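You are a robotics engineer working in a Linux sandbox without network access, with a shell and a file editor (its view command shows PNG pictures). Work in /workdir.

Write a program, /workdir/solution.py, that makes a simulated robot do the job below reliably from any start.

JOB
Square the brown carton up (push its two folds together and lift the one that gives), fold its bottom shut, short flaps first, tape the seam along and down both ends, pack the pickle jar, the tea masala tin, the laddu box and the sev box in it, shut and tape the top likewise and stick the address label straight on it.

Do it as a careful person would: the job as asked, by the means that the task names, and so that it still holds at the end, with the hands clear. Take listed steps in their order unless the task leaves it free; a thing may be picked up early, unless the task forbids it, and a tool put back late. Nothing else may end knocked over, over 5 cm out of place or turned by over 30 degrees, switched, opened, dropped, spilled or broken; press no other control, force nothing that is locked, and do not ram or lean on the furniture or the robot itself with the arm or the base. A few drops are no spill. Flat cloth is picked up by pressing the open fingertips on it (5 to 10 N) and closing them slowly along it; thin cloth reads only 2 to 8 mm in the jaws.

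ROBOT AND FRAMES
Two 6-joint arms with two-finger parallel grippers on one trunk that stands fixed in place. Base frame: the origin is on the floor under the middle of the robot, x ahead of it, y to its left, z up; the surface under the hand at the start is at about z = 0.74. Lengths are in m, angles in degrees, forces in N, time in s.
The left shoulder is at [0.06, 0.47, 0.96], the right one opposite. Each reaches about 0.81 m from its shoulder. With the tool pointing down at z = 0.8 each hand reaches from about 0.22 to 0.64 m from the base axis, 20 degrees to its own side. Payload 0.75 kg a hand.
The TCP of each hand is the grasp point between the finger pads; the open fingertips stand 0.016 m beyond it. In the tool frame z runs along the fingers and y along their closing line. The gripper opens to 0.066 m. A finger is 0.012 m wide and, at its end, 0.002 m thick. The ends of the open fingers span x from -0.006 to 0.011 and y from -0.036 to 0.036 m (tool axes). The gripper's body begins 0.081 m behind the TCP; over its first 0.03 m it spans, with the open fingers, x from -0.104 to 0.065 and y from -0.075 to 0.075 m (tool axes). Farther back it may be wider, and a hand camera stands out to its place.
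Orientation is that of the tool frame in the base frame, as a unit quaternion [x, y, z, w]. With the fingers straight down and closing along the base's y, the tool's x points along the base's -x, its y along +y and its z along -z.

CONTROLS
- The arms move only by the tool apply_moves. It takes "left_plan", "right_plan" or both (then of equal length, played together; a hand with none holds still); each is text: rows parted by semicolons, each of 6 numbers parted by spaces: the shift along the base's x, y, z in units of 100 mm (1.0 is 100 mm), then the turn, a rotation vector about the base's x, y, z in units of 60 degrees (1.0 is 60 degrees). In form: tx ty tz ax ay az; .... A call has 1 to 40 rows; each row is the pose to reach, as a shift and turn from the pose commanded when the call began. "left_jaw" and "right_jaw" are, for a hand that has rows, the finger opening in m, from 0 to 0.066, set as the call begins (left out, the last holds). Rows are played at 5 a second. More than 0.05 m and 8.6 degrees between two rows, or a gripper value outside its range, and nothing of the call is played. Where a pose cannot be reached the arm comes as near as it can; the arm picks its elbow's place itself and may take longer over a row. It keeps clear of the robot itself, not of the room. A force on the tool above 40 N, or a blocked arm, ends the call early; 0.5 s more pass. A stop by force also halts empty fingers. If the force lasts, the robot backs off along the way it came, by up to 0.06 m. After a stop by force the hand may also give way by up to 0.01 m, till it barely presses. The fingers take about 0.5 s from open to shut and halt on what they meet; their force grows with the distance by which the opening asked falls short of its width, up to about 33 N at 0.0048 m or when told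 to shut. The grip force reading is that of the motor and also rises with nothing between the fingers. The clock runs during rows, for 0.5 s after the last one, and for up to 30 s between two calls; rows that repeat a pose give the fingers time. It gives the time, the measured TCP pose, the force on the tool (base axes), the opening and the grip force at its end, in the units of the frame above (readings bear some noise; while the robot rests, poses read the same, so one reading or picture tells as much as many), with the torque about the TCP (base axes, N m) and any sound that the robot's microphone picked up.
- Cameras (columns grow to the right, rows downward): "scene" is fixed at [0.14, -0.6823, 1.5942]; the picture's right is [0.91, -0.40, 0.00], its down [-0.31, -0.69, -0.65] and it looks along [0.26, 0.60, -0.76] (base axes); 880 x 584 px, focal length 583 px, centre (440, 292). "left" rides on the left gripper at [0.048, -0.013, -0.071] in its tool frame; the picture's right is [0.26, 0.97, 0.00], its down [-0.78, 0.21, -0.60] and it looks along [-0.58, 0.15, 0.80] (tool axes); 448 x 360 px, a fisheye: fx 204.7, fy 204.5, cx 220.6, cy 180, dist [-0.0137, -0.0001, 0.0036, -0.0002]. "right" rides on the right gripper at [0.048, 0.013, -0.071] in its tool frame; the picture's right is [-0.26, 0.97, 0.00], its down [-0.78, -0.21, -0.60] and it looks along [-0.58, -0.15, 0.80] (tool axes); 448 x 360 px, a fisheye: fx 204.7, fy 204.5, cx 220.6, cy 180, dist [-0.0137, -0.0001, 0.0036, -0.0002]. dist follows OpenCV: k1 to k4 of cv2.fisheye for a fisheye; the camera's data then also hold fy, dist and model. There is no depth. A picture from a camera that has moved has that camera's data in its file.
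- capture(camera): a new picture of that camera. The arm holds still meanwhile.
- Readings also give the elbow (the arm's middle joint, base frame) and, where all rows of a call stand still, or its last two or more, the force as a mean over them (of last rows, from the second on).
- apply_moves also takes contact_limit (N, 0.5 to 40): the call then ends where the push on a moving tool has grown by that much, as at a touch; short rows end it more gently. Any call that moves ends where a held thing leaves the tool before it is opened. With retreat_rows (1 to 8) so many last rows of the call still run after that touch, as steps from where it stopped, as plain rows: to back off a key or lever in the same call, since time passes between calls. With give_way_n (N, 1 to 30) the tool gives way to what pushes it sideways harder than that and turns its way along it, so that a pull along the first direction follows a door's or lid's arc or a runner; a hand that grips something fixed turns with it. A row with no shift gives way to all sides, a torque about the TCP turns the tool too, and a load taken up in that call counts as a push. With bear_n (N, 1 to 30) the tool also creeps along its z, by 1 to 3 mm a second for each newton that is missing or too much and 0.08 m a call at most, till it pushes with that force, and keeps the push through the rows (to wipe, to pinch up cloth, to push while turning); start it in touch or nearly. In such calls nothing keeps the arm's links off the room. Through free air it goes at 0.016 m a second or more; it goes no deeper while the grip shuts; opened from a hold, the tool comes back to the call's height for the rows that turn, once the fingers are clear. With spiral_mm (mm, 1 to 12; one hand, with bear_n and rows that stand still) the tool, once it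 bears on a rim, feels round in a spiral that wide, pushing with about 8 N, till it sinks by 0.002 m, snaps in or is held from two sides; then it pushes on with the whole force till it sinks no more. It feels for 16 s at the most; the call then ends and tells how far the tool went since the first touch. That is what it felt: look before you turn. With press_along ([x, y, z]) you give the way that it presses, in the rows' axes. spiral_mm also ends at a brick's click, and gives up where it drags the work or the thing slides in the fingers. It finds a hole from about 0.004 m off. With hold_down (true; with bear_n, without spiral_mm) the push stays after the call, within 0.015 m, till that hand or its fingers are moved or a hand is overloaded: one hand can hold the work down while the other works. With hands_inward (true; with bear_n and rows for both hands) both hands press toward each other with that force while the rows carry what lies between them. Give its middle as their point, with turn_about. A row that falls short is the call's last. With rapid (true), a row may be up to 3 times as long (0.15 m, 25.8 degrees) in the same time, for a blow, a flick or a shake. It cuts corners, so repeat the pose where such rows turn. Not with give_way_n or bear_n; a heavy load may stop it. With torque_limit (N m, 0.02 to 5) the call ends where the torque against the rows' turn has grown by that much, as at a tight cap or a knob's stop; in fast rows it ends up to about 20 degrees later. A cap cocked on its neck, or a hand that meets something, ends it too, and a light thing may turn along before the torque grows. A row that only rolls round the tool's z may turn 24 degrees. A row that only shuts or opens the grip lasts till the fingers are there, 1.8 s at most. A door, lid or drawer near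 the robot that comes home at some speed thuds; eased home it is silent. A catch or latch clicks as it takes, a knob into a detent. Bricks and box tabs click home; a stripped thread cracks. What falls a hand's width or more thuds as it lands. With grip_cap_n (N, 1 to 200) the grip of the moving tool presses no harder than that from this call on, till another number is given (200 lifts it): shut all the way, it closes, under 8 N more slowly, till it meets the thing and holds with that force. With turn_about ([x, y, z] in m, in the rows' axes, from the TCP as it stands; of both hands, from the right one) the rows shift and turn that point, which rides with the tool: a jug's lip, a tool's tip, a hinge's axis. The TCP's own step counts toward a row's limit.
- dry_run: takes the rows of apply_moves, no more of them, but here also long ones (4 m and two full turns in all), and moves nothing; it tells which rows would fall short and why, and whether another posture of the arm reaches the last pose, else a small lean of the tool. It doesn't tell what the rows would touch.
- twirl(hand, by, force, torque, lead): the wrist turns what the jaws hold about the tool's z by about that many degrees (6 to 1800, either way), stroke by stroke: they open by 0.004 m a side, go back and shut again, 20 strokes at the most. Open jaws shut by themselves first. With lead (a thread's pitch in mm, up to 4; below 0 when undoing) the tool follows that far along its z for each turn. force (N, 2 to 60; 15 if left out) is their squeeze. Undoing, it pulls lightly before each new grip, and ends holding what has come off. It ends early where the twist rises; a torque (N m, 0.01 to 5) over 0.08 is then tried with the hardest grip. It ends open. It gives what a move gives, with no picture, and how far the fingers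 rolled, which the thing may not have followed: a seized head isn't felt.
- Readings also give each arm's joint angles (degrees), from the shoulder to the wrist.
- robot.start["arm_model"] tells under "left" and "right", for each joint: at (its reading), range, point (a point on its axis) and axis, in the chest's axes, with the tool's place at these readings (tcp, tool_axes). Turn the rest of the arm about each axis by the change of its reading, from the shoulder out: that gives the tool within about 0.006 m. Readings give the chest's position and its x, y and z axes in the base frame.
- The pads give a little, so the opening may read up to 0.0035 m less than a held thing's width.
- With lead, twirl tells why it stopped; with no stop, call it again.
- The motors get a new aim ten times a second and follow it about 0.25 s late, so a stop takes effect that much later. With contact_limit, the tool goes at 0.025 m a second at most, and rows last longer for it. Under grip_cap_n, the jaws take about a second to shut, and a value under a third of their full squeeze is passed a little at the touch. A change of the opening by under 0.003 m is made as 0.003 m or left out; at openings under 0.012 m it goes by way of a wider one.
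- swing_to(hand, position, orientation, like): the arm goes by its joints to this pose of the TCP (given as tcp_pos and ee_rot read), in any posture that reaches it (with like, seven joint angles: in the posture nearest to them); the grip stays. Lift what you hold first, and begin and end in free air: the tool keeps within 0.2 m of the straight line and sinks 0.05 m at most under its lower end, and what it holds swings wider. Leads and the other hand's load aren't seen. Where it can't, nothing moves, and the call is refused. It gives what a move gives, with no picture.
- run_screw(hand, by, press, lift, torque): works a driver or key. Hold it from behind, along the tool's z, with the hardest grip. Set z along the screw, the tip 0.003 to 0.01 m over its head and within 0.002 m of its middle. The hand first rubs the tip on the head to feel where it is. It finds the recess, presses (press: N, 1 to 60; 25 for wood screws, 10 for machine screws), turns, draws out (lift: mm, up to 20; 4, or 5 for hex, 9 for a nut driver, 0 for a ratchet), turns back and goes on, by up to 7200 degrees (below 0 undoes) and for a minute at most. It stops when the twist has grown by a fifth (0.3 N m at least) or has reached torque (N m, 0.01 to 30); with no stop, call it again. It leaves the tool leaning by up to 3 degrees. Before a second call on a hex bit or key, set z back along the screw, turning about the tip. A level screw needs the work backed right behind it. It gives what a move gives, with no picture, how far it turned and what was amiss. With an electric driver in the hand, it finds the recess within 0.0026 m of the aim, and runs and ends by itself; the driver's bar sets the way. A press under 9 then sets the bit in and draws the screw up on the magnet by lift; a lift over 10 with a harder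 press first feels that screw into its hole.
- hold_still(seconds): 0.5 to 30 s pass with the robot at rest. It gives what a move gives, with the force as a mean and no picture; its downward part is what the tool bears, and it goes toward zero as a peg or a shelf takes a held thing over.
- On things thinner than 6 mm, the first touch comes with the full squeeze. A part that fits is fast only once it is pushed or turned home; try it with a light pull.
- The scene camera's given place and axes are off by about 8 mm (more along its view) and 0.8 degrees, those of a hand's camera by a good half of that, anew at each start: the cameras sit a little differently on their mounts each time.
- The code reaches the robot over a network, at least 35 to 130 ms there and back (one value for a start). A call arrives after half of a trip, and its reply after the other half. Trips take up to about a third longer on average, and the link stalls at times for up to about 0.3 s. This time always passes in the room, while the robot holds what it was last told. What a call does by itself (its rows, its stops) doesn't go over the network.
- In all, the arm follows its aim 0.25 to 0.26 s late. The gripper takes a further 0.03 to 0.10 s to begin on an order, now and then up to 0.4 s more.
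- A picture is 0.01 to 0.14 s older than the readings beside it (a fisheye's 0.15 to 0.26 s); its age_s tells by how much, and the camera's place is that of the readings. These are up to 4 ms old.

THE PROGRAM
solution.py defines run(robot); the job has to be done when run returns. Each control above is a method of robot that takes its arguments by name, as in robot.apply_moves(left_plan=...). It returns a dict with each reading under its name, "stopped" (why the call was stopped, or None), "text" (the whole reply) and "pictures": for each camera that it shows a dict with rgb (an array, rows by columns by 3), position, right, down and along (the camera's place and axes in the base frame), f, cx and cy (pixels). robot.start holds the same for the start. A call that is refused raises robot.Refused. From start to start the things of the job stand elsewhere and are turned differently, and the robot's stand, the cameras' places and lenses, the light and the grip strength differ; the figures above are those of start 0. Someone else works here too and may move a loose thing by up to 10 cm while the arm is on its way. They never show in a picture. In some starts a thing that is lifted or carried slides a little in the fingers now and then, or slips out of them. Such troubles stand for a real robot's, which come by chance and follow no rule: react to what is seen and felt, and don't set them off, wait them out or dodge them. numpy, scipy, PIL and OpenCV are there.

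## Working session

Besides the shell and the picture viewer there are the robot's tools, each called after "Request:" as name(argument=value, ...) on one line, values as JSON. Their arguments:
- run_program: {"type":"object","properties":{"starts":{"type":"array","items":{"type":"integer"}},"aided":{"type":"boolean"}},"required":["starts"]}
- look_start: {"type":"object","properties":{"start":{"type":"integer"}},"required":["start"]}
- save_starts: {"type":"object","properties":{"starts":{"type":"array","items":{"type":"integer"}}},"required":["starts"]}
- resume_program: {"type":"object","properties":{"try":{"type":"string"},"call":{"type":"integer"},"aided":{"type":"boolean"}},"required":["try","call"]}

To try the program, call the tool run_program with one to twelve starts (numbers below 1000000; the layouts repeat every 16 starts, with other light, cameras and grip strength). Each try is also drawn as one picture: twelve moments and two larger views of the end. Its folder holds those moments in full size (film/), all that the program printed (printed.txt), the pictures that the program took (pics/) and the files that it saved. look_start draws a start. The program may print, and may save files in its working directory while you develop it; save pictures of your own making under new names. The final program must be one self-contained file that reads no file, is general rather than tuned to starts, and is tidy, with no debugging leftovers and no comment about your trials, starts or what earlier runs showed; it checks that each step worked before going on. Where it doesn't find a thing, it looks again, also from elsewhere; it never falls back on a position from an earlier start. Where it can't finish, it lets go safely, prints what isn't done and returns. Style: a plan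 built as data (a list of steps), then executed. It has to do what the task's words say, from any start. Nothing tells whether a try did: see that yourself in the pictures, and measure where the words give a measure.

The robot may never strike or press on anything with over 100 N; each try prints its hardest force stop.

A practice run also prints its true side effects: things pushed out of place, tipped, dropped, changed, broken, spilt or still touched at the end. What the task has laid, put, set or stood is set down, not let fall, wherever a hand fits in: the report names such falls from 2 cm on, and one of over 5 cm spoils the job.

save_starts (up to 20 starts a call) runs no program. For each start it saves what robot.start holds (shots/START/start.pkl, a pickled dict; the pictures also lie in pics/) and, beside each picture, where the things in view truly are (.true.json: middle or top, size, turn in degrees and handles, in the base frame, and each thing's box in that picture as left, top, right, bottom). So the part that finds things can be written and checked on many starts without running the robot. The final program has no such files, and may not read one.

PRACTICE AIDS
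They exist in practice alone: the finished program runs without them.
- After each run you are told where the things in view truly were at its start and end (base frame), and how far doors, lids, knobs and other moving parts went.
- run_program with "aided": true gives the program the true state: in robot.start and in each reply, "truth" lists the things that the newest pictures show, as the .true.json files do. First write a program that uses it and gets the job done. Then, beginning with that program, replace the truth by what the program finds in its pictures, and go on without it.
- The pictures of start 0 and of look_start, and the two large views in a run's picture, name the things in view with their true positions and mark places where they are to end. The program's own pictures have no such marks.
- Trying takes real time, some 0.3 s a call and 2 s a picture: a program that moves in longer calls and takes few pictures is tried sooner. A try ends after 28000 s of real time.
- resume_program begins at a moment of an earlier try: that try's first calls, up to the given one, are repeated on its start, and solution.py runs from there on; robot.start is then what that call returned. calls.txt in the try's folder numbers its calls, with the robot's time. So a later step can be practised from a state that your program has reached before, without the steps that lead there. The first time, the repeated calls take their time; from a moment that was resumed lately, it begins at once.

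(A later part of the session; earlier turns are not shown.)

```bash
cd /workdir; cat src/l_tape.py
```

```text
# ---------------------------------------------------------------- taping

# The gun's frame lies on its roller's axis, x toward its nose. In the hand its nose sinks till its tail finds a rest.
GUN_GRIP = tool(vec(-0.19, 0.034, -0.004), turn(Y, -48) @ -Z, -Y)
SUNK_GRIP = GUN_GRIP.turned(Y, -5).shifted(-0.003 * Z)
GUN_ROLL = vec(-0.11, 0.06, 0)
GUN_BALLS = np.array([(0, 0, z, 0.014) for z in (-0.014, 0.014)] + [(-0.037, 0.005, z, 0.022) for z in (-0.008, 0.008)]
                     + [(-0.11 + 0.028 * c, 0.06 + 0.028 * s, 0, 0.031) for c, s in map(cos_sin, range(0, 360, 60))]
                     + [(x, 0.005, -0.015, 0.018) for x in (-0.07, -0.1, -0.13, -0.16)]
                     + [(x, 0.034, 0, 0.017) for x in (-0.18, -0.215, -0.25, -0.284)])

# Where the roller is sent, along the seam and above the hinges, and the gun's lean. What lies inside the carton gives the push.
TO_FIRST_END = ((0.14, -0.042, -12),)
UP_FIRST_END = ((0.12, -0.042, -12), (0.078, -0.042, -12), (0.078, -0.049, -12), (0.078, 0.0, -12), (0.122, -0.008, -10))
ONTO_SEAM = ((0.128, 0.034, -3), (0.092, 0.034, 3), (0.092, -0.008, 4), (0.088, 0.03, 4), (0.066, 0.03, 5), (0.064, -0.008, 5),
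             (0.04, -0.008, 6))
ALONG_SEAM = ((0.0, -0.008, 8), (-0.05, -0.009, 10), (-0.1, -0.009, 12))
ROUND_LAST_EDGE = ((-0.1, 0.026, 20), (-0.12, 0.026, 45), (-0.138, 0.018, 60))
UNDER_LAST_EDGE = ((-0.135, -0.011, 65), (-0.106, -0.011, 65), (-0.096, 0.005, 65), (-0.135, -0.002, 65))
DOWN_LAST_END = ((-0.135, -0.02, 65), (-0.096, -0.02, 65), (-0.096, -0.042, 65))
CUT = ((-0.098, -0.045, 52), (-0.098, -0.048, 42), (-0.1, -0.05, 34), (-0.15, -0.05, 42))
FARTHEST_STOPS = TO_FIRST_END + ONTO_SEAM[::6] + ALONG_SEAM[2:] + ROUND_LAST_EDGE[1:] + DOWN_LAST_END[::2] + CUT[2:]

# How far the carton may slide along the base's x, and turn, while its flaps are folded.
DRIFTS = ((0.006, -1), (0.014, 4))


def gun_way(carton, stops, grip):
    poses = []
    for x, z, lean in stops:
        nose = turn(Y, -lean) @ -Z
        poses.append(carton.top @ Pose((x, 0, z), np.column_stack([nose, np.cross(-Y, nose), -Y])) @ grip)
    return poses


def taping_leg(carton):
    return Leg(gun_way(carton, FARTHEST_STOPS, SUNK_GRIP), 0.022, ignore=PANELS + (GUN,))


def pressing(carton, x, y, heights, *form):
    """A hand's way down onto a point of the carton's top."""
    return [tips_at(carton.top @ vec(x, y, z), attitude(*form)) for z in heights]


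def lift_to_spare(pose):
    """How far the right shoulder is from giving way under the arm and the gun, reckoned as a length."""
    weights = np.array([pose.ahead(-HAND_LENGTH).p, pose @ (SUNK_GRIP.inv() @ GUN_ROLL)])
    return 0.6 * (0.528 - np.linalg.norm((weights - shoulder("right"))[:, :2], axis=1) @ (0.64, 0.36))


def room_with_gun(job, legs):
    job.load["right"], load = carried(SUNK_GRIP, GUN_BALLS), job.load["right"]
    room = job.room("right", legs)
    job.load["right"] = load
    return min(room, *(lift_to_spare(pose) for leg in legs for pose in leg.poses))


def drawn_gun(job, place):
    """The room that the hand has at the gun's handle, and the place to which its jaws turn the gun for that."""
    def legs(hand, yaw):
        return [Leg([place.turned(Z, yaw, place @ GUN_ROLL) @ GUN_GRIP], 0.062, ignore=(GUN, "table"))]
    room, (yaw,) = job.ranked("right", [(yaw,) for yaw in range(-10, 11, 5)], legs, lambda yaw: 5e-4 * abs(yaw))[0]
    return room, place.turned(Z, yaw, place @ GUN_ROLL)


def gun_leg(place):
    """The hand's way as it lays the gun down at a place."""
    return Leg([(place @ GUN_GRIP).shifted(0.07 * Z), place @ GUN_GRIP], 0.062, ignore=(GUN, "table"))


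def station(job):
    """Where the gun can best be led over the carton's seam and down both ends: the room for that, and the carton there."""
    def legs(carton):
        return [taping_leg(carton.but(x=carton.x + shift, yaw=carton.yaw + yaw)) for shift, yaw in DRIFTS]

    def roughly(carton):
        lift = min(lift_to_spare(pose) for leg in legs(carton) for pose in leg.poses)
        reach = job.ease("left", [pinch(carton.but(lift=0.015), "left", 30, 1, -0.015)])[1]
        return min(job.carton_room(carton) + 0.008, lift, reach + 0.006, 0.013)

    def room(carton):
        with job.supposing(carton):
            at_gun = drawn_gun(job, job.places[GUN])[0] + 0.005 if GUN in job.solids else AMPLE
            return min(roughly(carton), at_gun, room_with_gun(job, legs(carton)))
    places = product(np.arange(0.36, 0.44, 0.01), np.arange(-0.16, -0.04, 0.01), range(-41, -28, 3))
    cartons = sorted((job.carton.but(x=x, y=y, yaw=yaw, left=0.0, right=0.0) for x, y, yaw in places), key=roughly)[-100:]
    best = max(cartons, key=lambda carton: room(carton) + 0.02 * (carton.y - carton.x))
    LOG('  station', np.round(best[:3], 3), round(room(best), 4), 'rough', round(roughly(best), 4), 'lift', round(min(lift_to_spare(pose) for leg in legs(best) for pose in leg.poses), 4))
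    return room(best), best


def spare_spot(job):
    """A place on the bare table, as near as may be, where the gun can lie for the while."""
    top = find_table_top(job.scan("right"))
    place = job.places[GUN]

    def worth(spot):
        on_table = min(cv2.pointPolygonTest(top, point[:2].tolist(), True) for point in spot @ GUN_BALLS[:, :3])
        room = min(on_table, job.gaps(carried(spot.inv(), GUN_BALLS)[None], ignore=(GUN, "table"))[0])
        return (min(room, room_with_gun(job, [gun_leg(spot)])) if room > 0.005 else room - 0.1) - np.dot(spot.gap(place), (0.008, 5e-5))
    spot = max((flat_pose(x, y, yaw, place.p[2]) @ Pose(-GUN_ROLL) for x, y, yaw in product(
        np.arange(0.42, 0.72, 0.02), np.arange(-0.62, -0.24, 0.01), range(-30, 31, 10))), key=worth)
    LOG('  spare', (spot @ GUN_ROLL).round(3), round(heading(spot.R[:, 0])), round(worth(spot), 4), 'from', (place @ GUN_ROLL).round(3), 'top', top.min(0).round(2), top.max(0).round(2))
    return spot if worth(spot) > 0 else None


def clear_station(job):
    """Lays the gun aside for the while, if it lies where the carton has to stand for taping."""
    room = station(job)[0]
    if room > 0.008:
        return
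    solids = job.solids.pop(GUN)
    room_without, carton = station(job)
    job.solids[GUN] = solids
    if room_without > room + 0.003:
        with job.supposing(job.carton, carton):
            spot = spare_spot(job)
        if spot:
            take_gun(job)
            job.gun_home, job.gun_rest = job.gun_home or job.gun_rest, spot
            put_gun_back(job)


def return_gun(job):
    """Brings the gun back if it was laid aside, once the carton is out of its way."""
    if job.gun_home:
        balls = np.r_[carried(job.gun_home.inv(), GUN_BALLS), job.sweep("right", gun_leg(job.gun_home))[-1]][None]
        make_room(job, lambda: job.gaps(balls, ignore=set(job.solids) - set(PANELS))[0] - 0.008)
        job.gun_rest = job.gun_home
        put_gun_back(job)


def bring_to_tape(job):
    if job.attempt == 2:
        raise_flaps(job, "left", "right")
    carry(job, station(job)[1])


def drag_gun(job):
    """Drags the gun, by whatever grip of its handle there is room for, to where the hand has room for the usual one."""
    start = job.places[GUN]

    def way(end):
        return [start.nudged(share * start.to(end)) for share in np.linspace(0, 1, 5)]

    def worth(end):
        gap = job.gaps(np.array([carried(place.inv(), GUN_BALLS) for place in way(end)]), ignore=(GUN, "table"))
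        room = min(gap[-1], gap.min() - min(gap[0], 0) + 0.008, job.room("right", [gun_leg(end)]), 0.012)
        return room - np.dot(start.gap(end), (0.03, 5e-5)) - np.dot(end.gap(job.gun_rest or start), (0.06, 2e-4))
    ends = [flat_pose(start.p[0] + x, start.p[1] + y, yaw, start.p[2])
            for x, y, yaw in product(np.arange(-0.06, 0.151, 0.03), np.arange(-0.12, 0.061, 0.03), range(-30, 31, 15))]
    places = way(max(ends + [job.gun_rest or start], key=worth))

    def legs(hand, along, tilt, flip):
        grips = [place @ tool(vec(along, *GUN_GRIP.p[1:]), turn(Y, -tilt) @ -Z, Y * flip) for place in places]
        return [Leg([grips[0].ahead(-0.055), *grips, grips[-1].ahead(-0.055)], 0.055, ignore=(GUN, "table"))]
    grips = legs("right", *job.choose("right", product((-0.205, -0.235), range(-20, 41, 10), (1, -1)), legs))[0].poses
    LOG('  drag', start.p.round(3), round(heading(start.R[:, 0])), places[-1].p.round(3), round(heading(places[-1].R[:, 0])))
    job.travel(right=grips[0], jaws={"right": 0.055}, rest=2)
    job.move(right=grips[1], speed=0.05, rest=1)
    job.move(jaws={"right": 0.0}, rest=5, free=False)
    job.move(right=grips[2:-1], speed=0.05, spin=20, rest=1, free=False)
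    job.move(jaws={"right": 0.055}, rest=3)
    job.note_thing(GUN, places[-1])
    job.move(right=grips[-1], speed=0.08)


def take_gun(job):
    if drawn_gun(job, job.find(GUN))[0] < CRAMPED:
        drag_gun(job)
        job.find(GUN)
    found = job.places[GUN]
    room, place = drawn_gun(job, found)
    LOG('  draw', round(room, 4), round(place.gap(found)[1]))
    if room < CRAMPED:
        raise Failure("the hand has no room at the gun")
    job.travel(right=(place @ GUN_GRIP).shifted(0.07 * Z), jaws={"right": 0.062}, rest=2)
    place = job.confirm(GUN) @ found.inv() @ place
    grip = place @ GUN_GRIP
    job.move(right=grip.shifted(0.03 * Z), rest=1)
    job.move(right=grip, speed=0.05, rest=1)
    job.move(jaws={"right": 0.0}, rest=5, free=False)
    if not 0.017 < job.width("right") < 0.027:
        raise Failure("the gun's handle was missed")
    job.gun_rest = job.gun_rest or place
    job.note_held("right", GUN, SUNK_GRIP, GUN_BALLS)
    job.move(right=grip.shifted(0.07 * Z), speed=0.06, rest=2)


def gun_in_hand(job):
    """The tool's pose in the frame of the gun that it holds, as its camera shows it."""
    expected = job.pose("right") @ job.held["right"][1].inv()
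    pose, quality = find_held(job.view("right"), GUN, expected, GUN_GRIP.p, vec(0.008, 0.002, 0.006, 0.02, 0.06, 0.01))
    if job.width("right") < 0.015:
        raise Failure("the gun has slipped out of the hand")
    if quality > 0.4:
        job.note_held("right", GUN, pose.inv() @ job.pose("right"), GUN_BALLS)
    LOG('  grip', (GUN_GRIP.to(job.held["right"][1]) * np.repeat([1000, 57.3], 3)).round(1), round(quality, 2), job.width("right"))
    return job.held["right"][1]


def note_swerve(job):
    """Takes into account how far pressing has turned the gun in the jaws, across its way."""
    grip = job.held["right"][1]
    swerve = Pose().nudged(Pose().to(grip @ gun_in_hand(job).inv()) * (0, 0, 1, 1, 1, 0))
    LOG('  swerve', (Pose().to(swerve) * np.repeat([1000, 57.3], 3)).round(1))
    job.note_held("right", GUN, swerve.inv() @ grip, GUN_BALLS)


def put_gun_back(job):
    """Lays the gun where it is to rest, and takes it up again if it comes to lie elsewhere."""
    home = job.gun_rest
    for _ in range(3):
        if not job.holds(GUN):
            take_gun(job)
        job.travel(right=(home @ GUN_GRIP).shifted(0.06 * Z), speed=0.15, spin=30, rest=2)
        grip = home @ Pose((gun_in_hand(job).p[0], *GUN_GRIP.p[1:]), GUN_GRIP.R)
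        job.move(right=grip.shifted(0.03 * Z), speed=0.05, rest=1)
        with suppress(Slipped):
            job.move(right=grip, speed=0.025, rest=1, free=False)
        job.move(jaws={"right": 0.055}, rest=3)
        job.note_let_go("right")
        job.move(right=grip.shifted(0.08 * Z), rest=2)
        place, quality = find_thing([job.view("right")], GUN, home)
        job.note_thing(GUN, place if quality > 0.4 else job.find(GUN))
        place = job.places[GUN]
        if np.linalg.norm(place @ GUN_ROLL - home @ GUN_ROLL) < 0.02 and place.gap(home)[1] < 10:
            job.gun_rest = None
            return
    raise Failure("the gun won't lie where it is put")


def tape_seam(job):
    """Lays one strip up one end, along the seam and down the other end, while the left hand holds the carton."""
    def room():
        leg = taping_leg(job.carton)
        return min(room_with_gun(job, [leg]) + 0.006, min(map(lift_to_spare, leg.poses)) - 0.003 * min(job.attempt, 2))
    keep_post(job, room)
    carton = job.carton
    shut = carton.shut()

    def lead(stops, free=False):
        job.move(right=gun_way(carton, stops, job.held["right"][1]), speed=0.05, spin=20, rest=1, free=free)

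    def sweep(stops):
        return job.sweep("right", Leg(gun_way(carton, stops, job.held["right"][1]), 0.022))
    take_gun(job)
    job.travel(right=gun_way(carton, TO_FIRST_END, gun_in_hand(job))[0], speed=0.15, spin=30, rest=2)
    gun_in_hand(job)

    def hold(hand, x, *form):
        return [Leg(pressing(carton, x, 0, (0.075, 0.03, 0.0), *form), 0.066, PANELS, FLAPS)]
    forms = attitudes(-carton.top.R[:, 0], (20, 30, 40, 50), [0], (0, 180))
    x, *form = job.choose("left", [(x, *form) for x in (-0.01, -0.03) for form in forms], hold,
                          beside=sweep(UP_FIRST_END[-2:] + ONTO_SEAM))
    holding = pressing(carton, x, 0, (0.075, 0.03, -0.014), *form)
    job.travel(left=holding[0], jaws={"left": 0.066}, rest=1)
    job.move(left=holding[1:], speed=0.05, rest=1, free=False)
    job.note_carton(shut)
    lead(TO_FIRST_END, free=True)
    lead(UP_FIRST_END)
    lead(ONTO_SEAM)

    def anchor(hand, x, *form):
        down = pressing(carton, x, 0.052, [0.006], *form)[0]
        return [Leg([down.ahead(-0.05), down], 0.04, PANELS)]
    forms = product(carton.yaw + np.arange(60, 121, 15), (25, 35, 45, 55), [0], (0, 180))
    x, *form = job.choose("left", [(x, *form) for form in forms for x in (-0.04, 0.0, 0.04)], anchor,
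                          beside=sweep(ONTO_SEAM[-1:] + ALONG_SEAM + ROUND_LAST_EDGE[1:2] + UNDER_LAST_EDGE[::2] + CUT[2:3]))
    anchoring = anchor("left", x, *form)[0].poses
    job.move(left=holding[1], speed=0.06)
    job.travel(left=anchoring[0], jaws={"left": 0.04}, speed=0.15)
    job.move(left=[anchoring[1].shifted(0.006 * Z), anchoring[1].shifted(-0.016 * Z)], speed=0.05, rest=1, free=False)
    lead(ALONG_SEAM)
    lead(ROUND_LAST_EDGE)
    for stops in (UNDER_LAST_EDGE, DOWN_LAST_END):
        note_swerve(job)
        lead(stops)
    lead(CUT)
    job.move(left=anchoring[::-1], speed=0.06)
    job.park("left")
    job.back_off("right")
    put_gun_back(job)
    job.look(shut)
    bare = bare_spots(job)
    if len(bare) > min(job.attempt, 2) or any(abs(spot) < 0.15 for spot in bare):
        job.note_carton(carton.but(x=job.carton.x, y=job.carton.y, yaw=job.carton.yaw))
        raise Failure("the tape has gaps")


def tape_contrast(view, carton, spot):
    """How clearly a picture shows tape at a distance from the seam's middle; NaN if it doesn't show the spot."""
    down = max(abs(spot) - LENGTH / 2 - BOARD, 0)
    middle = carton.top @ vec(spot - np.sign(spot) * down, 0, BOARD / 2 - down)
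    along, across, up = carton.top.R.T
    along, normal = (up, np.sign(spot) * along) if down else (along, up)
    offsets = np.array([(-0.038, -0.032), (-0.016, -0.01), (0.01, 0.016), (0.032, 0.038)])
    pixels = view.project(middle + offsets[..., None, None] * across + np.outer((-0.003, 0, 0.003), along))
    if unit(view.pose.p - middle) @ normal < 0.3 or not view.shows(pixels).all():
        return np.nan
    red, _, blue = (sample(view.rgb[..., i].astype(float), pixels).mean((1, 2)) for i in range(3))
    if blue[[0, 3]].max() > 215:
        return np.nan
    changes = [min(values[1] - values[0], values[2] - values[3]) for values in (np.log(red / (blue + 1)), np.log(blue + 1))]
    return max(changes)


def bare_spots(job):
    """The places along the seam and down the ends where pictures show card and none shows tape."""
    carton = job.carton
    views = job.views + [job.peek(hand, carton.top @ vec(end * 0.109, 0, -0.02), carton.yaw + swing, 38, 0.2)
                         for hand, end, swing in (("left", -1, -15), ("right", 1, 140))]
    half = np.r_[np.arange(0.009, 0.1, 0.018), 0.121, 0.139, 0.158]
    contrasts = {spot: np.fmax.reduce([tape_contrast(view, carton, spot) for view in views]) for spot in np.r_[-half[::-1], half]}
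    LOG('  tape', np.round(list(contrasts.values()), 2))
    return [spot for spot, contrast in contrasts.items() if contrast < 0.06]
```

```bash
cd /workdir; awk '/== 5 /,/== 7 /' runs/094_start201/log.txt | grep -v -E "vantage|choose hugging" | cut -c1-260
```

```text
== 5 bring the carton to the tape gun for its bottom [102] sim 182 real 303
  station [  0.36  -0.13 -35.  ] 0.0129 rough 0.0129 lift 0.0129
  choose carrying 0.0083 [((0.0083), (20, 1, -0.015, 0.016), ''), ((0.0189), (0, -1, 0, 0.016), '')]
   mv 103 ('l', [0, 0, -1, 0, 0, 0], [-6, 5, -2]) ('r', [1, 0, 0, -1, -1, 0], [-4, -5, -2])
  track [105] (382 10 -90.3 th90.6 n-3 f0 l0 r0 R0) q0.58 0.9s true (375 10 -90.0 th89.6 n0 f0 l1 r1 R0)
   mv 106 ('l', [-1, -1, 1, 0, 0, 0], [6, -6, 1]) ('r', [0, 0, 0, 0, 0, 0], [0, 1, 2])
   mv 107 ('l', [0, 2, 1, 0, 0, 0], [5, -5, 0]) ('r', [-2, -1, -1, 0, 0, 0], [1, 1, 2])
   mv 108 ('l', [-1, -1, 0, 0, 0, -1], [4, -6, 1]) ('r', [0, 1, 0, 0, 0, 0], [1, 1, 7])
   mv 109 ('l', [1, 1, -1, 1, -1, 0], [-3, 8, 1]) ('r', [2, -1, 7, 1, 1, 0], [2, 1, 2])
   mv 110 ('l', [1, 1, -1, 1, -1, -1], [2, -1, 1]) ('r', [1, -1, 4, 1, 1, 0], [-2, -2, 0])
   mv 111 ('l', [2, 0, -5, 1, -1, 0], [-3, 7, -3]) ('r', [3, 1, 2, 1, 2, 0], [0, -1, -3])
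   mv 112 ('l', [-1, -1, 0, 2, 2, -1], [0, -1, 2]) ('r', [-1, 2, 3, 0, 0, 0], [3, 2, 2])
  track [114] (368 -132 -33.3 th88.1 n0 f0 l0 r0 R0) q0.66 8.9s true (361 -131 -33.3 th87.6 n0 f0 l1 r-1 R0)
== 6 fold the bottom's short flaps [114] sim 214 real 372
  choose push_flaps 0.0101 [((0.0106), ((144.84112776202258), 25, 0, 135), ''), ((0.0101), ((-35.15887223797741), 25, 0, 45), '')]
   mv 115 ('l', [-1, 1, 3, 0, 0, -1], [2, -7, 1]) ('r', [1, 0, -6, -1, 0, 0], [-7, -4, -3])
  track [117] (368 -133 -33.1 th88.1 n0 f0 l0 r0 R0) q0.61 1.0s true (361 -130 -33.3 th87.6 n0 f0 l1 r-1 R0)
  [118] stopped: stopped in row 15 (right hand): the force on the tool passed its limit at 50 N (the readings are from after the stop); the commanded pose is now the measured one
!! [118] attempt 0 Failure('a move was stopped in row 15 (right hand): the force on the tool passed its limit at 50 N (the readings are from after the stop)') [('fold_short_flaps', 1920), ('push_flaps', 1909), ('_spied', 2863), ('move', 435), ('_play', 650)]
  (again)
   mv 120 ('l', [-4, -1, 0, 0, 0, 0], [-3, 3, 0]) ('r', [2, -3, 0, 0, 0, 0], [2, -3, 2])
   mv 121 ('l', [-1, -4, -2, 0, 0, 0], [-1, 0, -4]) ('r', [2, 1, 3, 0, 0, 0], [1, -2, -1])
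   mv 122 ('l', [2, -2, 12, 1, -1, 1], [3, 0, 1])
   mv 123 ('r', [-3, 2, 1, 0, 0, 1], [2, 0, 2])
   mv 124 ('l', [0, 0, -9, 1, 1, 0], [-3, 5, -2]) ('r', [1, 1, 1, 0, 0, 0], [-2, -2, -2])
  track [126] (342 -68 -23.6 th83.8 n-6 f-6 l18 r0 R0) q0.45 7.3s true (348 -82 -23.2 th69.0 n-1 f-13 l3 r24 R0)
  shove right (342 -68 -23.6 th83.8 n-6 f-6 l18 r0 R0) (383 -97 -33.6 th83.8 n-6 f-6 l18 r0 R0) -0.0123 -0.005
   mv 127 ('l', [0, 3, 9, 0, -1, 0], [3, -2, 0])
   mv 128 ('r', [2, -5, -4, -1, 1, 0], [1, 2, 1])
   mv 129 ('r', [-2, 1, -1, 0, 0, 0], [-3, -5, 1])
   mv 130 ('r', [-2, 2, -1, 0, 0, 0], [-1, -6, 0])
   mv 131 ('l', [2, -2, -7, 1, 0, 0], [-3, 6, -2]) ('r', [4, 1, 7, -1, 0, -1], [-2, -2, -1])
  track [133] (390 -93 -24.4 th73.6 n-3 f-9 l6 r24 R0) q0.59 3.0s true (384 -95 -24.0 th72.6 n-1 f-13 l3 r24 R0)
  shove left (390 -93 -24.4 th73.6 n-3 f-9 l6 r24 R0) (366 -136 -34.4 th73.6 n-3 f-9 l6 r24 R0) -0.0062 0.0042
   mv 134 ('r', [0, 2, 0, 0, -1, 0], [4, 0, 1])
   mv 135 ('l', [-2, 2, -1, 2, 1, 1], [-3, 3, 1])
   mv 136 ('l', [0, 3, -4, 0, 0, 0], [-5, 5, 1])
   mv 137 ('l', [0, -2, 2, 0, 0, 0], [4, -4, -2])
   mv 138 ('l', [2, -3, 3, 1, 1, -1], [0, -1, 2]) ('r', [-3, 0, 0, 0, 0, 0], [1, 1, -2])
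  track [140] (375 -140 -34.1 th71.8 n-3 f-12 l3 r24 R0) q0.70 3.3s true (367 -139 -34.6 th73.2 n-1 f-13 l3 r24 R0)
  choose push_flaps 0.0158 [((0.0158), ((127.79502573194304), 25, 0, 315), ''), ((0.0192), ((-52.204974268056965), 25, 0, 45), '')]
   mv 141 ('l', [0, 1, 1, 3, 0, 1], [2, -6, 0]) ('r', [1, -1, -7, -1, 1, 0], [-6, -2, -1])
  track [143] (372 -141 -33.7 th71.8 n-3 f-12 l3 r24 R0) q0.61 0.4s true (367 -139 -34.6 th73.2 n-1 f-13 l3 r24 R0)
  [144] stopped: stopped in row 14 (right hand): the force on the tool passed its limit at 44 N (the readings are from after the stop); the commanded pose is now the measured one
!! [144] attempt 1 Failure('a move was stopped in row 14 (right hand): the force on the tool passed its limit at 44 N (the readings are from after the stop)') [('fold_short_flaps', 1920), ('push_flaps', 1909), ('_spied', 2863), ('move', 435), ('_play', 650)]
  (again)
   mv 146 ('l', [-7, -2, 0, 0, 1, -1], [-5, 4, -1]) ('r', [1, -2, 1, 0, 0, 0], [1, -2, 2])
   mv 147 ('l', [-1, -3, 3, -1, 0, 0], [-1, 0, -2]) ('r', [-2, 1, 1, 0, 0, 0], [-5, -1, -1])
   mv 148 ('l', [7, -2, 12, -1, 2, 0], [4, 0, 1])
   mv 149 ('r', [2, 1, 7, 1, 0, 1], [3, 1, 2])
   mv 150 ('l', [-1, 1, -10, 1, 0, 0], [-3, 5, -1]) ('r', [-2, 1, 1, 0, 0, 0], [0, 0, 0])
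  track [152] (383 -155 -23.7 th77.4 n0 f-21 l12 r21 R0) q0.39 3.6s true (385 -154 -21.4 th68.3 n-1 f-14 l5 r26 R0)
  shove right (383 -155 -23.7 th77.4 n0 f-21 l12 r21 R0) (346 -122 -33.7 th77.4 n0 f-21 l12 r21 R0) -0.0021 0.0032
   mv 153 ('l', [2, 1, 8, -1, -1, -1], [3, -1, 1])
   mv 154 ('r', [-3, -3, -7, -1, 1, 0], [-8, -3, 0])
   mv 155 ('r', [1, 0, 0, 0, -1, 0], [6, 2, -1])
   mv 156 ('r', [0, -1, -1, 0, 0, 0], [-6, -1, 0])
   mv 157 ('l', [-3, 0, -7, 1, 0, 0], [-2, 5, -2]) ('r', [3, 2, 4, 0, 1, 1], [3, 2, 2])
  track [159] (350 -120 -24.7 th70.9 n3 f-15 l6 r24 R0) q0.62 2.5s true (344 -120 -25.5 th71.8 n-1 f-14 l5 r26 R0)
  choose push_flaps 0.0104 [((0.0104), ((136.23568850964), 25, 0, 135), ''), ((0.0194), ((-43.76431149036002), 25, 0, 45), '')]
   mv 160 ('l', [1, 2, -2, 0, 1, 0], [1, -1, 2]) ('r', [0, -1, -3, 0, 1, 0], [-7, -4, -2])
  track [162] (348 -121 -25.1 th70.9 n3 f-15 l6 r24 R0) q0.66 0.4s true (344 -119 -25.5 th71.8 n-1 f-14 l5 r26 R0)
   mv 163 ('l', [-3, -3, 22, -2, -1, -1], [-4, 4, 16]) ('r', [4, 6, 39, 3, -3, -1], [0, -3, 32])
   mv 165 ('l', [-1, 1, -4, 1, 0, 0], [1, -1, -2]) ('r', [1, 3, 5, 0, -1, 0], [-3, -2, -2])
!! [165] attempt 2 Failure('a flap catches on something') [('fold_short_flaps', 1920), ('push_flaps', 1914)]
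  (again)
   mv 167 ('l', [0, 0, 1, 0, 0, 0], [0, -1, -2]) ('r', [0, 0, 0, 0, 0, 0], [0, -1, -1])
   mv 168 ('l', [0, -3, 9, -1, 0, 0], [-2, 7, -2]) ('r', [0, 1, -6, 0, 1, 0], [-1, 0, -4])
   mv 169 ('l', [3, 0, 4, 1, 0, 0], [3, -1, 0])
   mv 170 ('r', [0, -1, 4, 1, 0, 0], [3, 0, 1])
   mv 171 ('l', [0, 0, -8, 1, 0, 0], [-2, 5, -2]) ('r', [-2, 0, 2, 0, 0, 0], [0, 0, -2])
  track [173] (373 -125 -14.2 th83.9 n-3 f-18 l6 r39 R0) q0.68 2.9s true (366 -125 -15.6 th84.1 n-1 f-15 l6 r39 R0)
  choose push_flaps 0.0096 [((0.0102), ((159.6726697728849), 25, -15, 90), ''), ((0.0096), ((-20.327330227115127), -5, 0, 45), '')]
   mv 174 ('l', [-2, 1, -2, 0, 1, -1], [-1, 0, 2]) ('r', [2, -2, -10, 0, 1, 0], [-6, -5, -3])
  track [176] (373 -126 -14.9 th83.9 n-3 f-18 l6 r39 R0) q0.74 0.4s true (366 -125 -15.6 th84.1 n-1 f-15 l6 r39 R0)
   mv 177 ('l', [1, 2, 0, 0, 0, 0], [0, -2, 2]) ('r', [-3, 1, 2, 0, -1, 0], [-1, -1, 3])
   mv 179 ('l', [-1, -3, 2, 0, 0, 0], [2, -6, 0]) ('r', [-2, 2, 3, 0, 0, 1], [0, 0, -3])
   mv 180 ('l', [2, 3, 0, 1, 0, 1], [1, 0, 2]) ('r', [3, -1, 2, 0, 0, 0], [3, 2, 1])
  track [182] (416 -147 -14.2 th82.2 n0 f-18 l3 r39 R0) q0.67 3.1s true (410 -144 -14.2 th82.0 n-1 f-15 l6 r39 R0)
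== 7 fold the bottom's long flaps [182] sim 397 real 650
```

```bash
cd /workdir; for d in runs/09[0-4]_start*; do f=$d/log.txt; [ -f $f ] || continue; a=$(awk '/== 5 /,/== 6 /' $f | grep track | head -1 | sed 's/.*true//' | grep -o 'th[0-9.]*'); b=$(awk '/== 6 /,/== 7 /' $f | grep track | head -1 | grep -o 'th[0-9.]*' | tr '\n' ' '); c=$(awk '/== 6 /,/== 7 /' $f | grep track | sed -n 2p | sed 's/.*true//'); n=$(awk '/== 6 /,/== 7 /' $f | grep -c '!!'); a2=$(awk '/== 21 /,/== 22 /' $f | grep track | head -1 | sed 's/.*true//' | grep -o 'th[0-9.]*'); b2=$(awk '/== 22 /,/== 23 /' $f | grep track | head -1 | grep -o 'th[0-9.]*' | tr '\n' ' ');  n2=$(awk '/== 22 /,/== 23 /' $f | grep -c '!!'); echo "$(basename $d) before $a at6 $b -> $c fails $n | $a2 $b2 $n2"; done; awk '/== 21 /,/== 22 /' runs/094_start210/log.txt | grep -v -E "vantage|choose hugging" | cut -c1-260
```

```text
090_start73 before  at6  ->  fails 0 |   0
091_start73 before  at6  ->  fails 0 |   0
093_start202 before th87.6 at6 th83.1 th83.0  ->  (357 -135 -35.4 th86.4 n-2 f-5 l38 r41 R0) fails 0 | th91.3 th93.6 th91.3  0
093_start205 before th90.5 at6 th89.4 th89.9  ->  (364 -131 -37.1 th87.7 n0 f0 l78 r72 R0) fails 0 | th89.4 th90.6 th89.4  0
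093_start207 before th91.7 at6 th92.2 th92.0  ->  (374 -135 -37.2 th88.8 n1 f0 l78 r75 R0) fails 0 | th89.1 th91.0 th89.0  0
093_start208 before th90.7 at6 th92.7 th91.7  ->  (395 -146 -39.4 th87.4 n-0 f-1 l74 r72 R0) fails 0 | th90.1 th89.5 th90.1  0
093_start209 before th89.4 at6 th88.8 th88.4  ->  (373 -140 -35.4 th87.5 n-1 f-1 l78 r74 R0) fails 0 | th90.5 th91.1 th90.5  0
093_start211 before th89.8 at6 th87.9 th88.3  ->  (360 -137 -32.5 th87.5 n-1 f-1 l78 r74 R0) fails 0 | th90.3 th91.0 th90.3  0
093_start212 before th86.3 at6 th84.3 th86.5  ->  (368 -139 -34.0 th87.5 n-1 f-1 l78 r74 R0) fails 0 | th90.7 th91.1 th90.7  0
093_start213 before th89.6 at6 th90.2 th88.7  ->  (360 -128 -33.7 th87.3 n-0 f-1 l74 r75 R0) fails 0 | th90.8 th92.9 th90.8  0
093_start214 before th91.3 at6 th93.6 th91.7  ->  (393 -142 -38.2 th89.0 n0 f0 l72 r78 R0) fails 0 | th90.4 th89.6 th90.4  0
093_start217 before th89.8 at6 th88.2 th88.2  ->  (362 -135 -35.9 th87.7 n-1 f-1 l74 r75 R0) fails 0 | th90.1 th90.3 th90.1  0
093_start219 before th87.3 at6 th86.4 th86.4  ->  (377 -125 -34.8 th87.4 n-1 f-1 l72 r73 R0) fails 0 | th90.0 th91.1 th90.0  0
093_start74 before th89.3 at6 th87.8 th87.9  ->  (358 -137 -34.2 th87.6 n-1 f-1 l73 r76 R0) fails 0 | th91.1 th91.3 th91.1  0
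094_start200 before th89.6 at6 th85.7 th88.9  ->  (370 -134 -32.6 th87.6 n0 f0 l77 r78 R0) fails 0 | th91.9 th94.2 th91.9  0
094_start201 before th89.6 at6 th88.1 th87.6  ->  (348 -82 -23.2 th69.0 n-1 f-13 l3 r24 R0) fails 3 |   0
094_start202 before th88.9 at6 th86.4 th86.9  ->  (356 -135 -34.6 th88.2 n-1 f-1 l78 r77 R0) fails 0 | th92.7 th95.3 th92.7  0
094_start203 before th89.4 at6 th89.7 th88.9  ->  (368 -122 -35.1 th87.8 n-0 f-0 l78 r74 R0) fails 0 | th90.4 th91.5 th90.4  0
094_start204 before th90.1 at6 th90.1 th89.8  ->  (371 -139 -36.9 th87.4 n-1 f-1 l78 r74 R0) fails 0 | th90.6 th91.6 th90.6  1
094_start206 before th87.9 at6 th89.9 th91.2  ->  (390 -157 -40.4 th88.3 n0 f0 l73 r74 R0) fails 0 | th90.2 th89.9 th90.2  0
094_start209 before th90.0 at6 th90.1 th89.7  ->  (367 -140 -37.3 th87.3 n-1 f-1 l78 r74 R0) fails 0 | th90.7 th91.9 th90.7  0
094_start210 before th89.5 at6 th89.6 th88.5  ->  (382 -137 -34.2 th87.5 n-1 f-1 l78 r70 R0) fails 0 | th88.7  0
094_start211 before th88.6 at6 th87.8 th88.4  ->  (358 -134 -35.4 th87.5 n-1 f-1 l78 r74 R0) fails 0 | th90.5 th92.3 th90.5  0
094_start214 before th89.9 at6 th87.5 th88.4  ->  (382 -127 -37.7 th87.8 n0 f0 l73 r79 R0) fails 0 | th90.2 th90.4 th90.2  0
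094_start215 before th89.5 at6 th90.5 th89.3  ->  (366 -135 -36.7 th87.5 n-2 f-1 l77 r77 R0) fails 0 | th90.3 th90.9 th90.3  0
094_start216 before th88.6 at6 th88.9 th88.6  ->  (365 -134 -34.6 th87.4 n-2 f-1 l77 r78 R0) fails 0 | th91.5 th94.1 th91.5  0
== 21 bring the carton to the tape gun for its top [424] sim 1015 real 1694
  station [  0.36  -0.13 -35.  ] 0.0129 rough 0.0129 lift 0.0129
  choose carrying 0.0177 [((0.0177), (30, 1, 0, 0.016), ''), ((0.019), (-20, -1, 0, 0.016), '')]
   mv 425 ('l', [2, 2, -1, 1, 0, 1], [6, -5, 1]) ('r', [0, 0, -4, -1, 0, 0], [-5, -3, -1])
  track [427] (376 3 -89.9 th88.3 n-9 f3 l-9 r-12 R0) q0.46 0.4s true (381 4 -89.8 th88.7 n-11 f2 l-9 r-14 R0)
   mv 428 ('l', [-1, -1, 0, 0, 0, 0], [5, -3, 0]) ('r', [-1, 2, -3, 0, 0, 0], [4, 2, 0])
   mv 429 ('l', [-2, 1, 0, 0, 0, 0], [5, -3, -2]) ('r', [0, -3, 2, 0, 0, 0], [0, 1, 0])
   mv 430 ('l', [0, 0, 0, 0, 0, 0], [2, -1, 0]) ('r', [0, 2, 0, 1, 0, 0], [2, 2, 7])
   mv 431 ('l', [1, 0, 1, 1, -1, -1], [-6, 10, 4]) ('r', [2, -1, 2, 0, 1, -1], [6, 5, 14])
   mv 432 ('l', [3, -1, -1, 2, -1, 0], [-2, 2, 0]) ('r', [1, -2, -1, 0, 1, 0], [2, 1, 2])
   mv 433 ('l', [5, 0, -2, 1, -1, 0], [0, 0, -1]) ('r', [1, 2, 0, 1, 1, 0], [-6, -4, -2])
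   mv 434 ('l', [0, 1, -1, 2, 1, -1], [3, -4, 1]) ('r', [0, -2, 6, 0, 0, -1], [3, 3, 0])
  track [436] (362 -132 -216.5 th89.6 n0 f-9 l-12 r-12 R0) q0.68 3.2s true (366 -130 -35.6 th88.7 n-11 f2 l-9 r-14 R0)
!! [436] attempt 0 Failure("the carton isn't where it was to be set") [('bring_to_tape', 2142), ('carry', 1737)]
  (again)
   mv 438 ('l', [0, 0, 0, 0, 0, 0], [1, -3, 0]) ('r', [0, 1, 0, 0, 0, 0], [2, 1, -1])
   mv 439 ('l', [1, -1, 1, 0, 0, 0], [0, -1, -2]) ('r', [1, 0, 1, 0, 0, 0], [0, 0, -3])
   mv 440 ('l', [-3, 1, 10, 0, 0, 0], [3, -1, 0])
   mv 441 ('r', [0, 3, 0, 0, 0, 0], [-3, 0, -2])
   mv 442 ('l', [0, 0, -11, 1, 0, 0], [-2, 4, 0]) ('r', [-2, -1, -2, 0, 0, 0], [0, 1, 1])
  track [444] (361 -132 -216.6 th90.4 n0 f-12 l-15 r-12 R0) q0.67 2.3s true (366 -130 -35.6 th88.7 n-11 f2 l-9 r-14 R0)
  station [  0.36  -0.13 -35.  ] 0.0129 rough 0.0129 lift 0.0129
  choose carrying -0.1943 [((-0.1943), (-60, 1, 0, 0.016), '<-270 L1 joints [ 46.  35.  11. -93.   5. -87.]..[ 81.  77.  89.  85. 130. 115.]>'), ((-0.1071), (30, 1, 0, 0.016), '<-501 L1 joints [  31.    2.   50.  -39.   24. -173.]..[ 67.  50. 125.  25. 112. 13
!! [444] attempt 1 Failure('the hands have no room to carry the carton') [('bring_to_tape', 2142), ('carry', 1719)]
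  (again)
   mv 446 ('l', [0, 0, 0, 0, 0, 0], [-2, 1, 0]) ('r', [0, 0, 0, 0, 0, 0], [0, 0, 1])
   mv 447 ('l', [3, 3, 0, 0, 0, 0], [0, -1, -2]) ('r', [4, 0, 3, 0, -1, 0], [1, 0, -1])
   mv 448 ('l', [0, -5, 10, 0, -1, 0], [2, 0, 1])
   mv 449 ('r', [-2, 2, -1, 0, 0, 0], [-3, 0, -2])
   mv 450 ('l', [-3, 4, -10, 0, 0, 0], [-3, 4, -1]) ('r', [0, -1, -1, 0, 0, 0], [1, 1, 2])
  track [452] (361 -132 -216.7 th90.5 n0 f-12 l-12 r-12 R0) q0.67 2.1s true (366 -130 -35.6 th88.7 n-11 f2 l-9 r-14 R0)
  choose push_flaps -0.1916 [((-0.1916), ((-36.21769994582897), -15, 45, 270), '<-88 L0 joints [ 49.  72.  11.  40.  71. -76.]..[ 49.  72.  11.  40.  71. -76.]>'), ((0.0195), ((143.78230005417103), 25, -15, 270), '')]
!! [452] attempt 2 Failure('the hands have no room') [('bring_to_tape', 2141), ('raise_flaps', 1932), ('push_flaps', 1904), ('choose_pair', 514)]
  (again)
   mv 454 ('l', [0, 0, 0, 0, 0, 0], [-1, 2, 1]) ('r', [0, 0, 0, 0, 0, 0], [0, 0, 0])
   mv 455 ('l', [2, 1, 1, 1, 0, 0], [1, -1, -2]) ('r', [3, -2, 4, 0, -1, 0], [1, 0, -2])
   mv 456 ('l', [-4, 0, 9, 0, 0, 0], [4, 0, 1])
   mv 457 ('r', [-1, 4, 0, 0, 0, 0], [-2, -1, -2])
   mv 458 ('l', [-2, -2, -8, 0, 0, 0], [-2, 4, 0]) ('r', [0, -2, -2, 0, 1, 0], [1, 0, 2])
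  track [460] (362 -132 -216.4 th89.6 n3 f-12 l-9 r-12 R0) q0.64 2.0s true (366 -130 -35.6 th88.7 n-11 f2 l-9 r-14 R0)
  station [  0.36  -0.13 -35.  ] 0.0129 rough 0.0129 lift 0.0129
  choose carrying -0.1856 [((-0.1856), (-60, 1, 0, 0.016), '<-271 L1 joints [ 46.  35.  11. -94.   5. -88.]..[ 81.  77.  89.  85. 130. 115.]>'), ((-0.1066), (30, 1, 0, 0.016), '<-501 L1 joints [  31.    2.   51.  -39.   24. -173.]..[ 67.  50. 125.  25. 112. 13
!! [460] attempt 3 Failure('the hands have no room to carry the carton') [('bring_to_tape', 2142), ('carry', 1719)]
  (again)
   mv 462 ('l', [0, 0, 0, 0, 0, 0], [-1, 2, 0]) ('r', [0, 0, 0, 0, 0, 0], [0, -1, 0])
   mv 463 ('l', [5, 3, 1, 0, 0, 1], [1, 0, -3]) ('r', [3, -1, 4, 0, -1, 0], [0, 0, -2])
   mv 464 ('l', [-2, -1, 6, 0, 0, 0], [3, 0, 0])
   mv 465 ('r', [-1, 1, 0, 0, 0, 0], [-4, 0, -2])
   mv 466 ('l', [0, 1, -7, 0, 0, 0], [-2, 5, -1]) ('r', [0, -1, -3, 0, 0, 0], [0, 1, 2])
  track [468] (362 -132 -216.6 th89.9 n0 f-12 l-9 r-12 R0) q0.68 2.2s true (366 -130 -35.6 th88.7 n-11 f2 l-9 r-14 R0)
  station [  0.36  -0.13 -35.  ] 0.0129 rough 0.0129 lift 0.0129
  choose carrying -0.1858 [((-0.1858), (-60, 1, 0, 0.016), '<-269 L1 joints [ 46.  35.  11. -94.   5. -87.]..[ 81.  77.  89.  84. 130. 115.]>'), ((-0.1072), (30, 1, 0, 0.016), '<-501 L1 joints [  31.    2.   50.  -39.   24. -173.]..[ 67.  50. 125.  25. 112. 13
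!! [468] attempt 4 Failure('the hands have no room to carry the carton') [('bring_to_tape', 2142), ('carry', 1719)]
  (again)
STOPPED at 21 bring the carton to the tape gun for its top
   mv 470 ('l', [0, 0, 0, 0, 0, 0], [-1, 1, 1]) ('r', [0, 0, 0, 0, 0, 0], [0, 0, 1])
   mv 471 ('l', [3, 3, 0, 0, 0, 1], [0, -1, -2]) ('r', [0, 1, 6, 0, 0, 0], [1, 0, -2])
   mv 472 ('l', [-4, -2, 9, 0, 0, 0], [3, 0, 0])
   mv 473 ('r', [2, -1, -2, 0, 0, 0], [-3, 0, -2])
```

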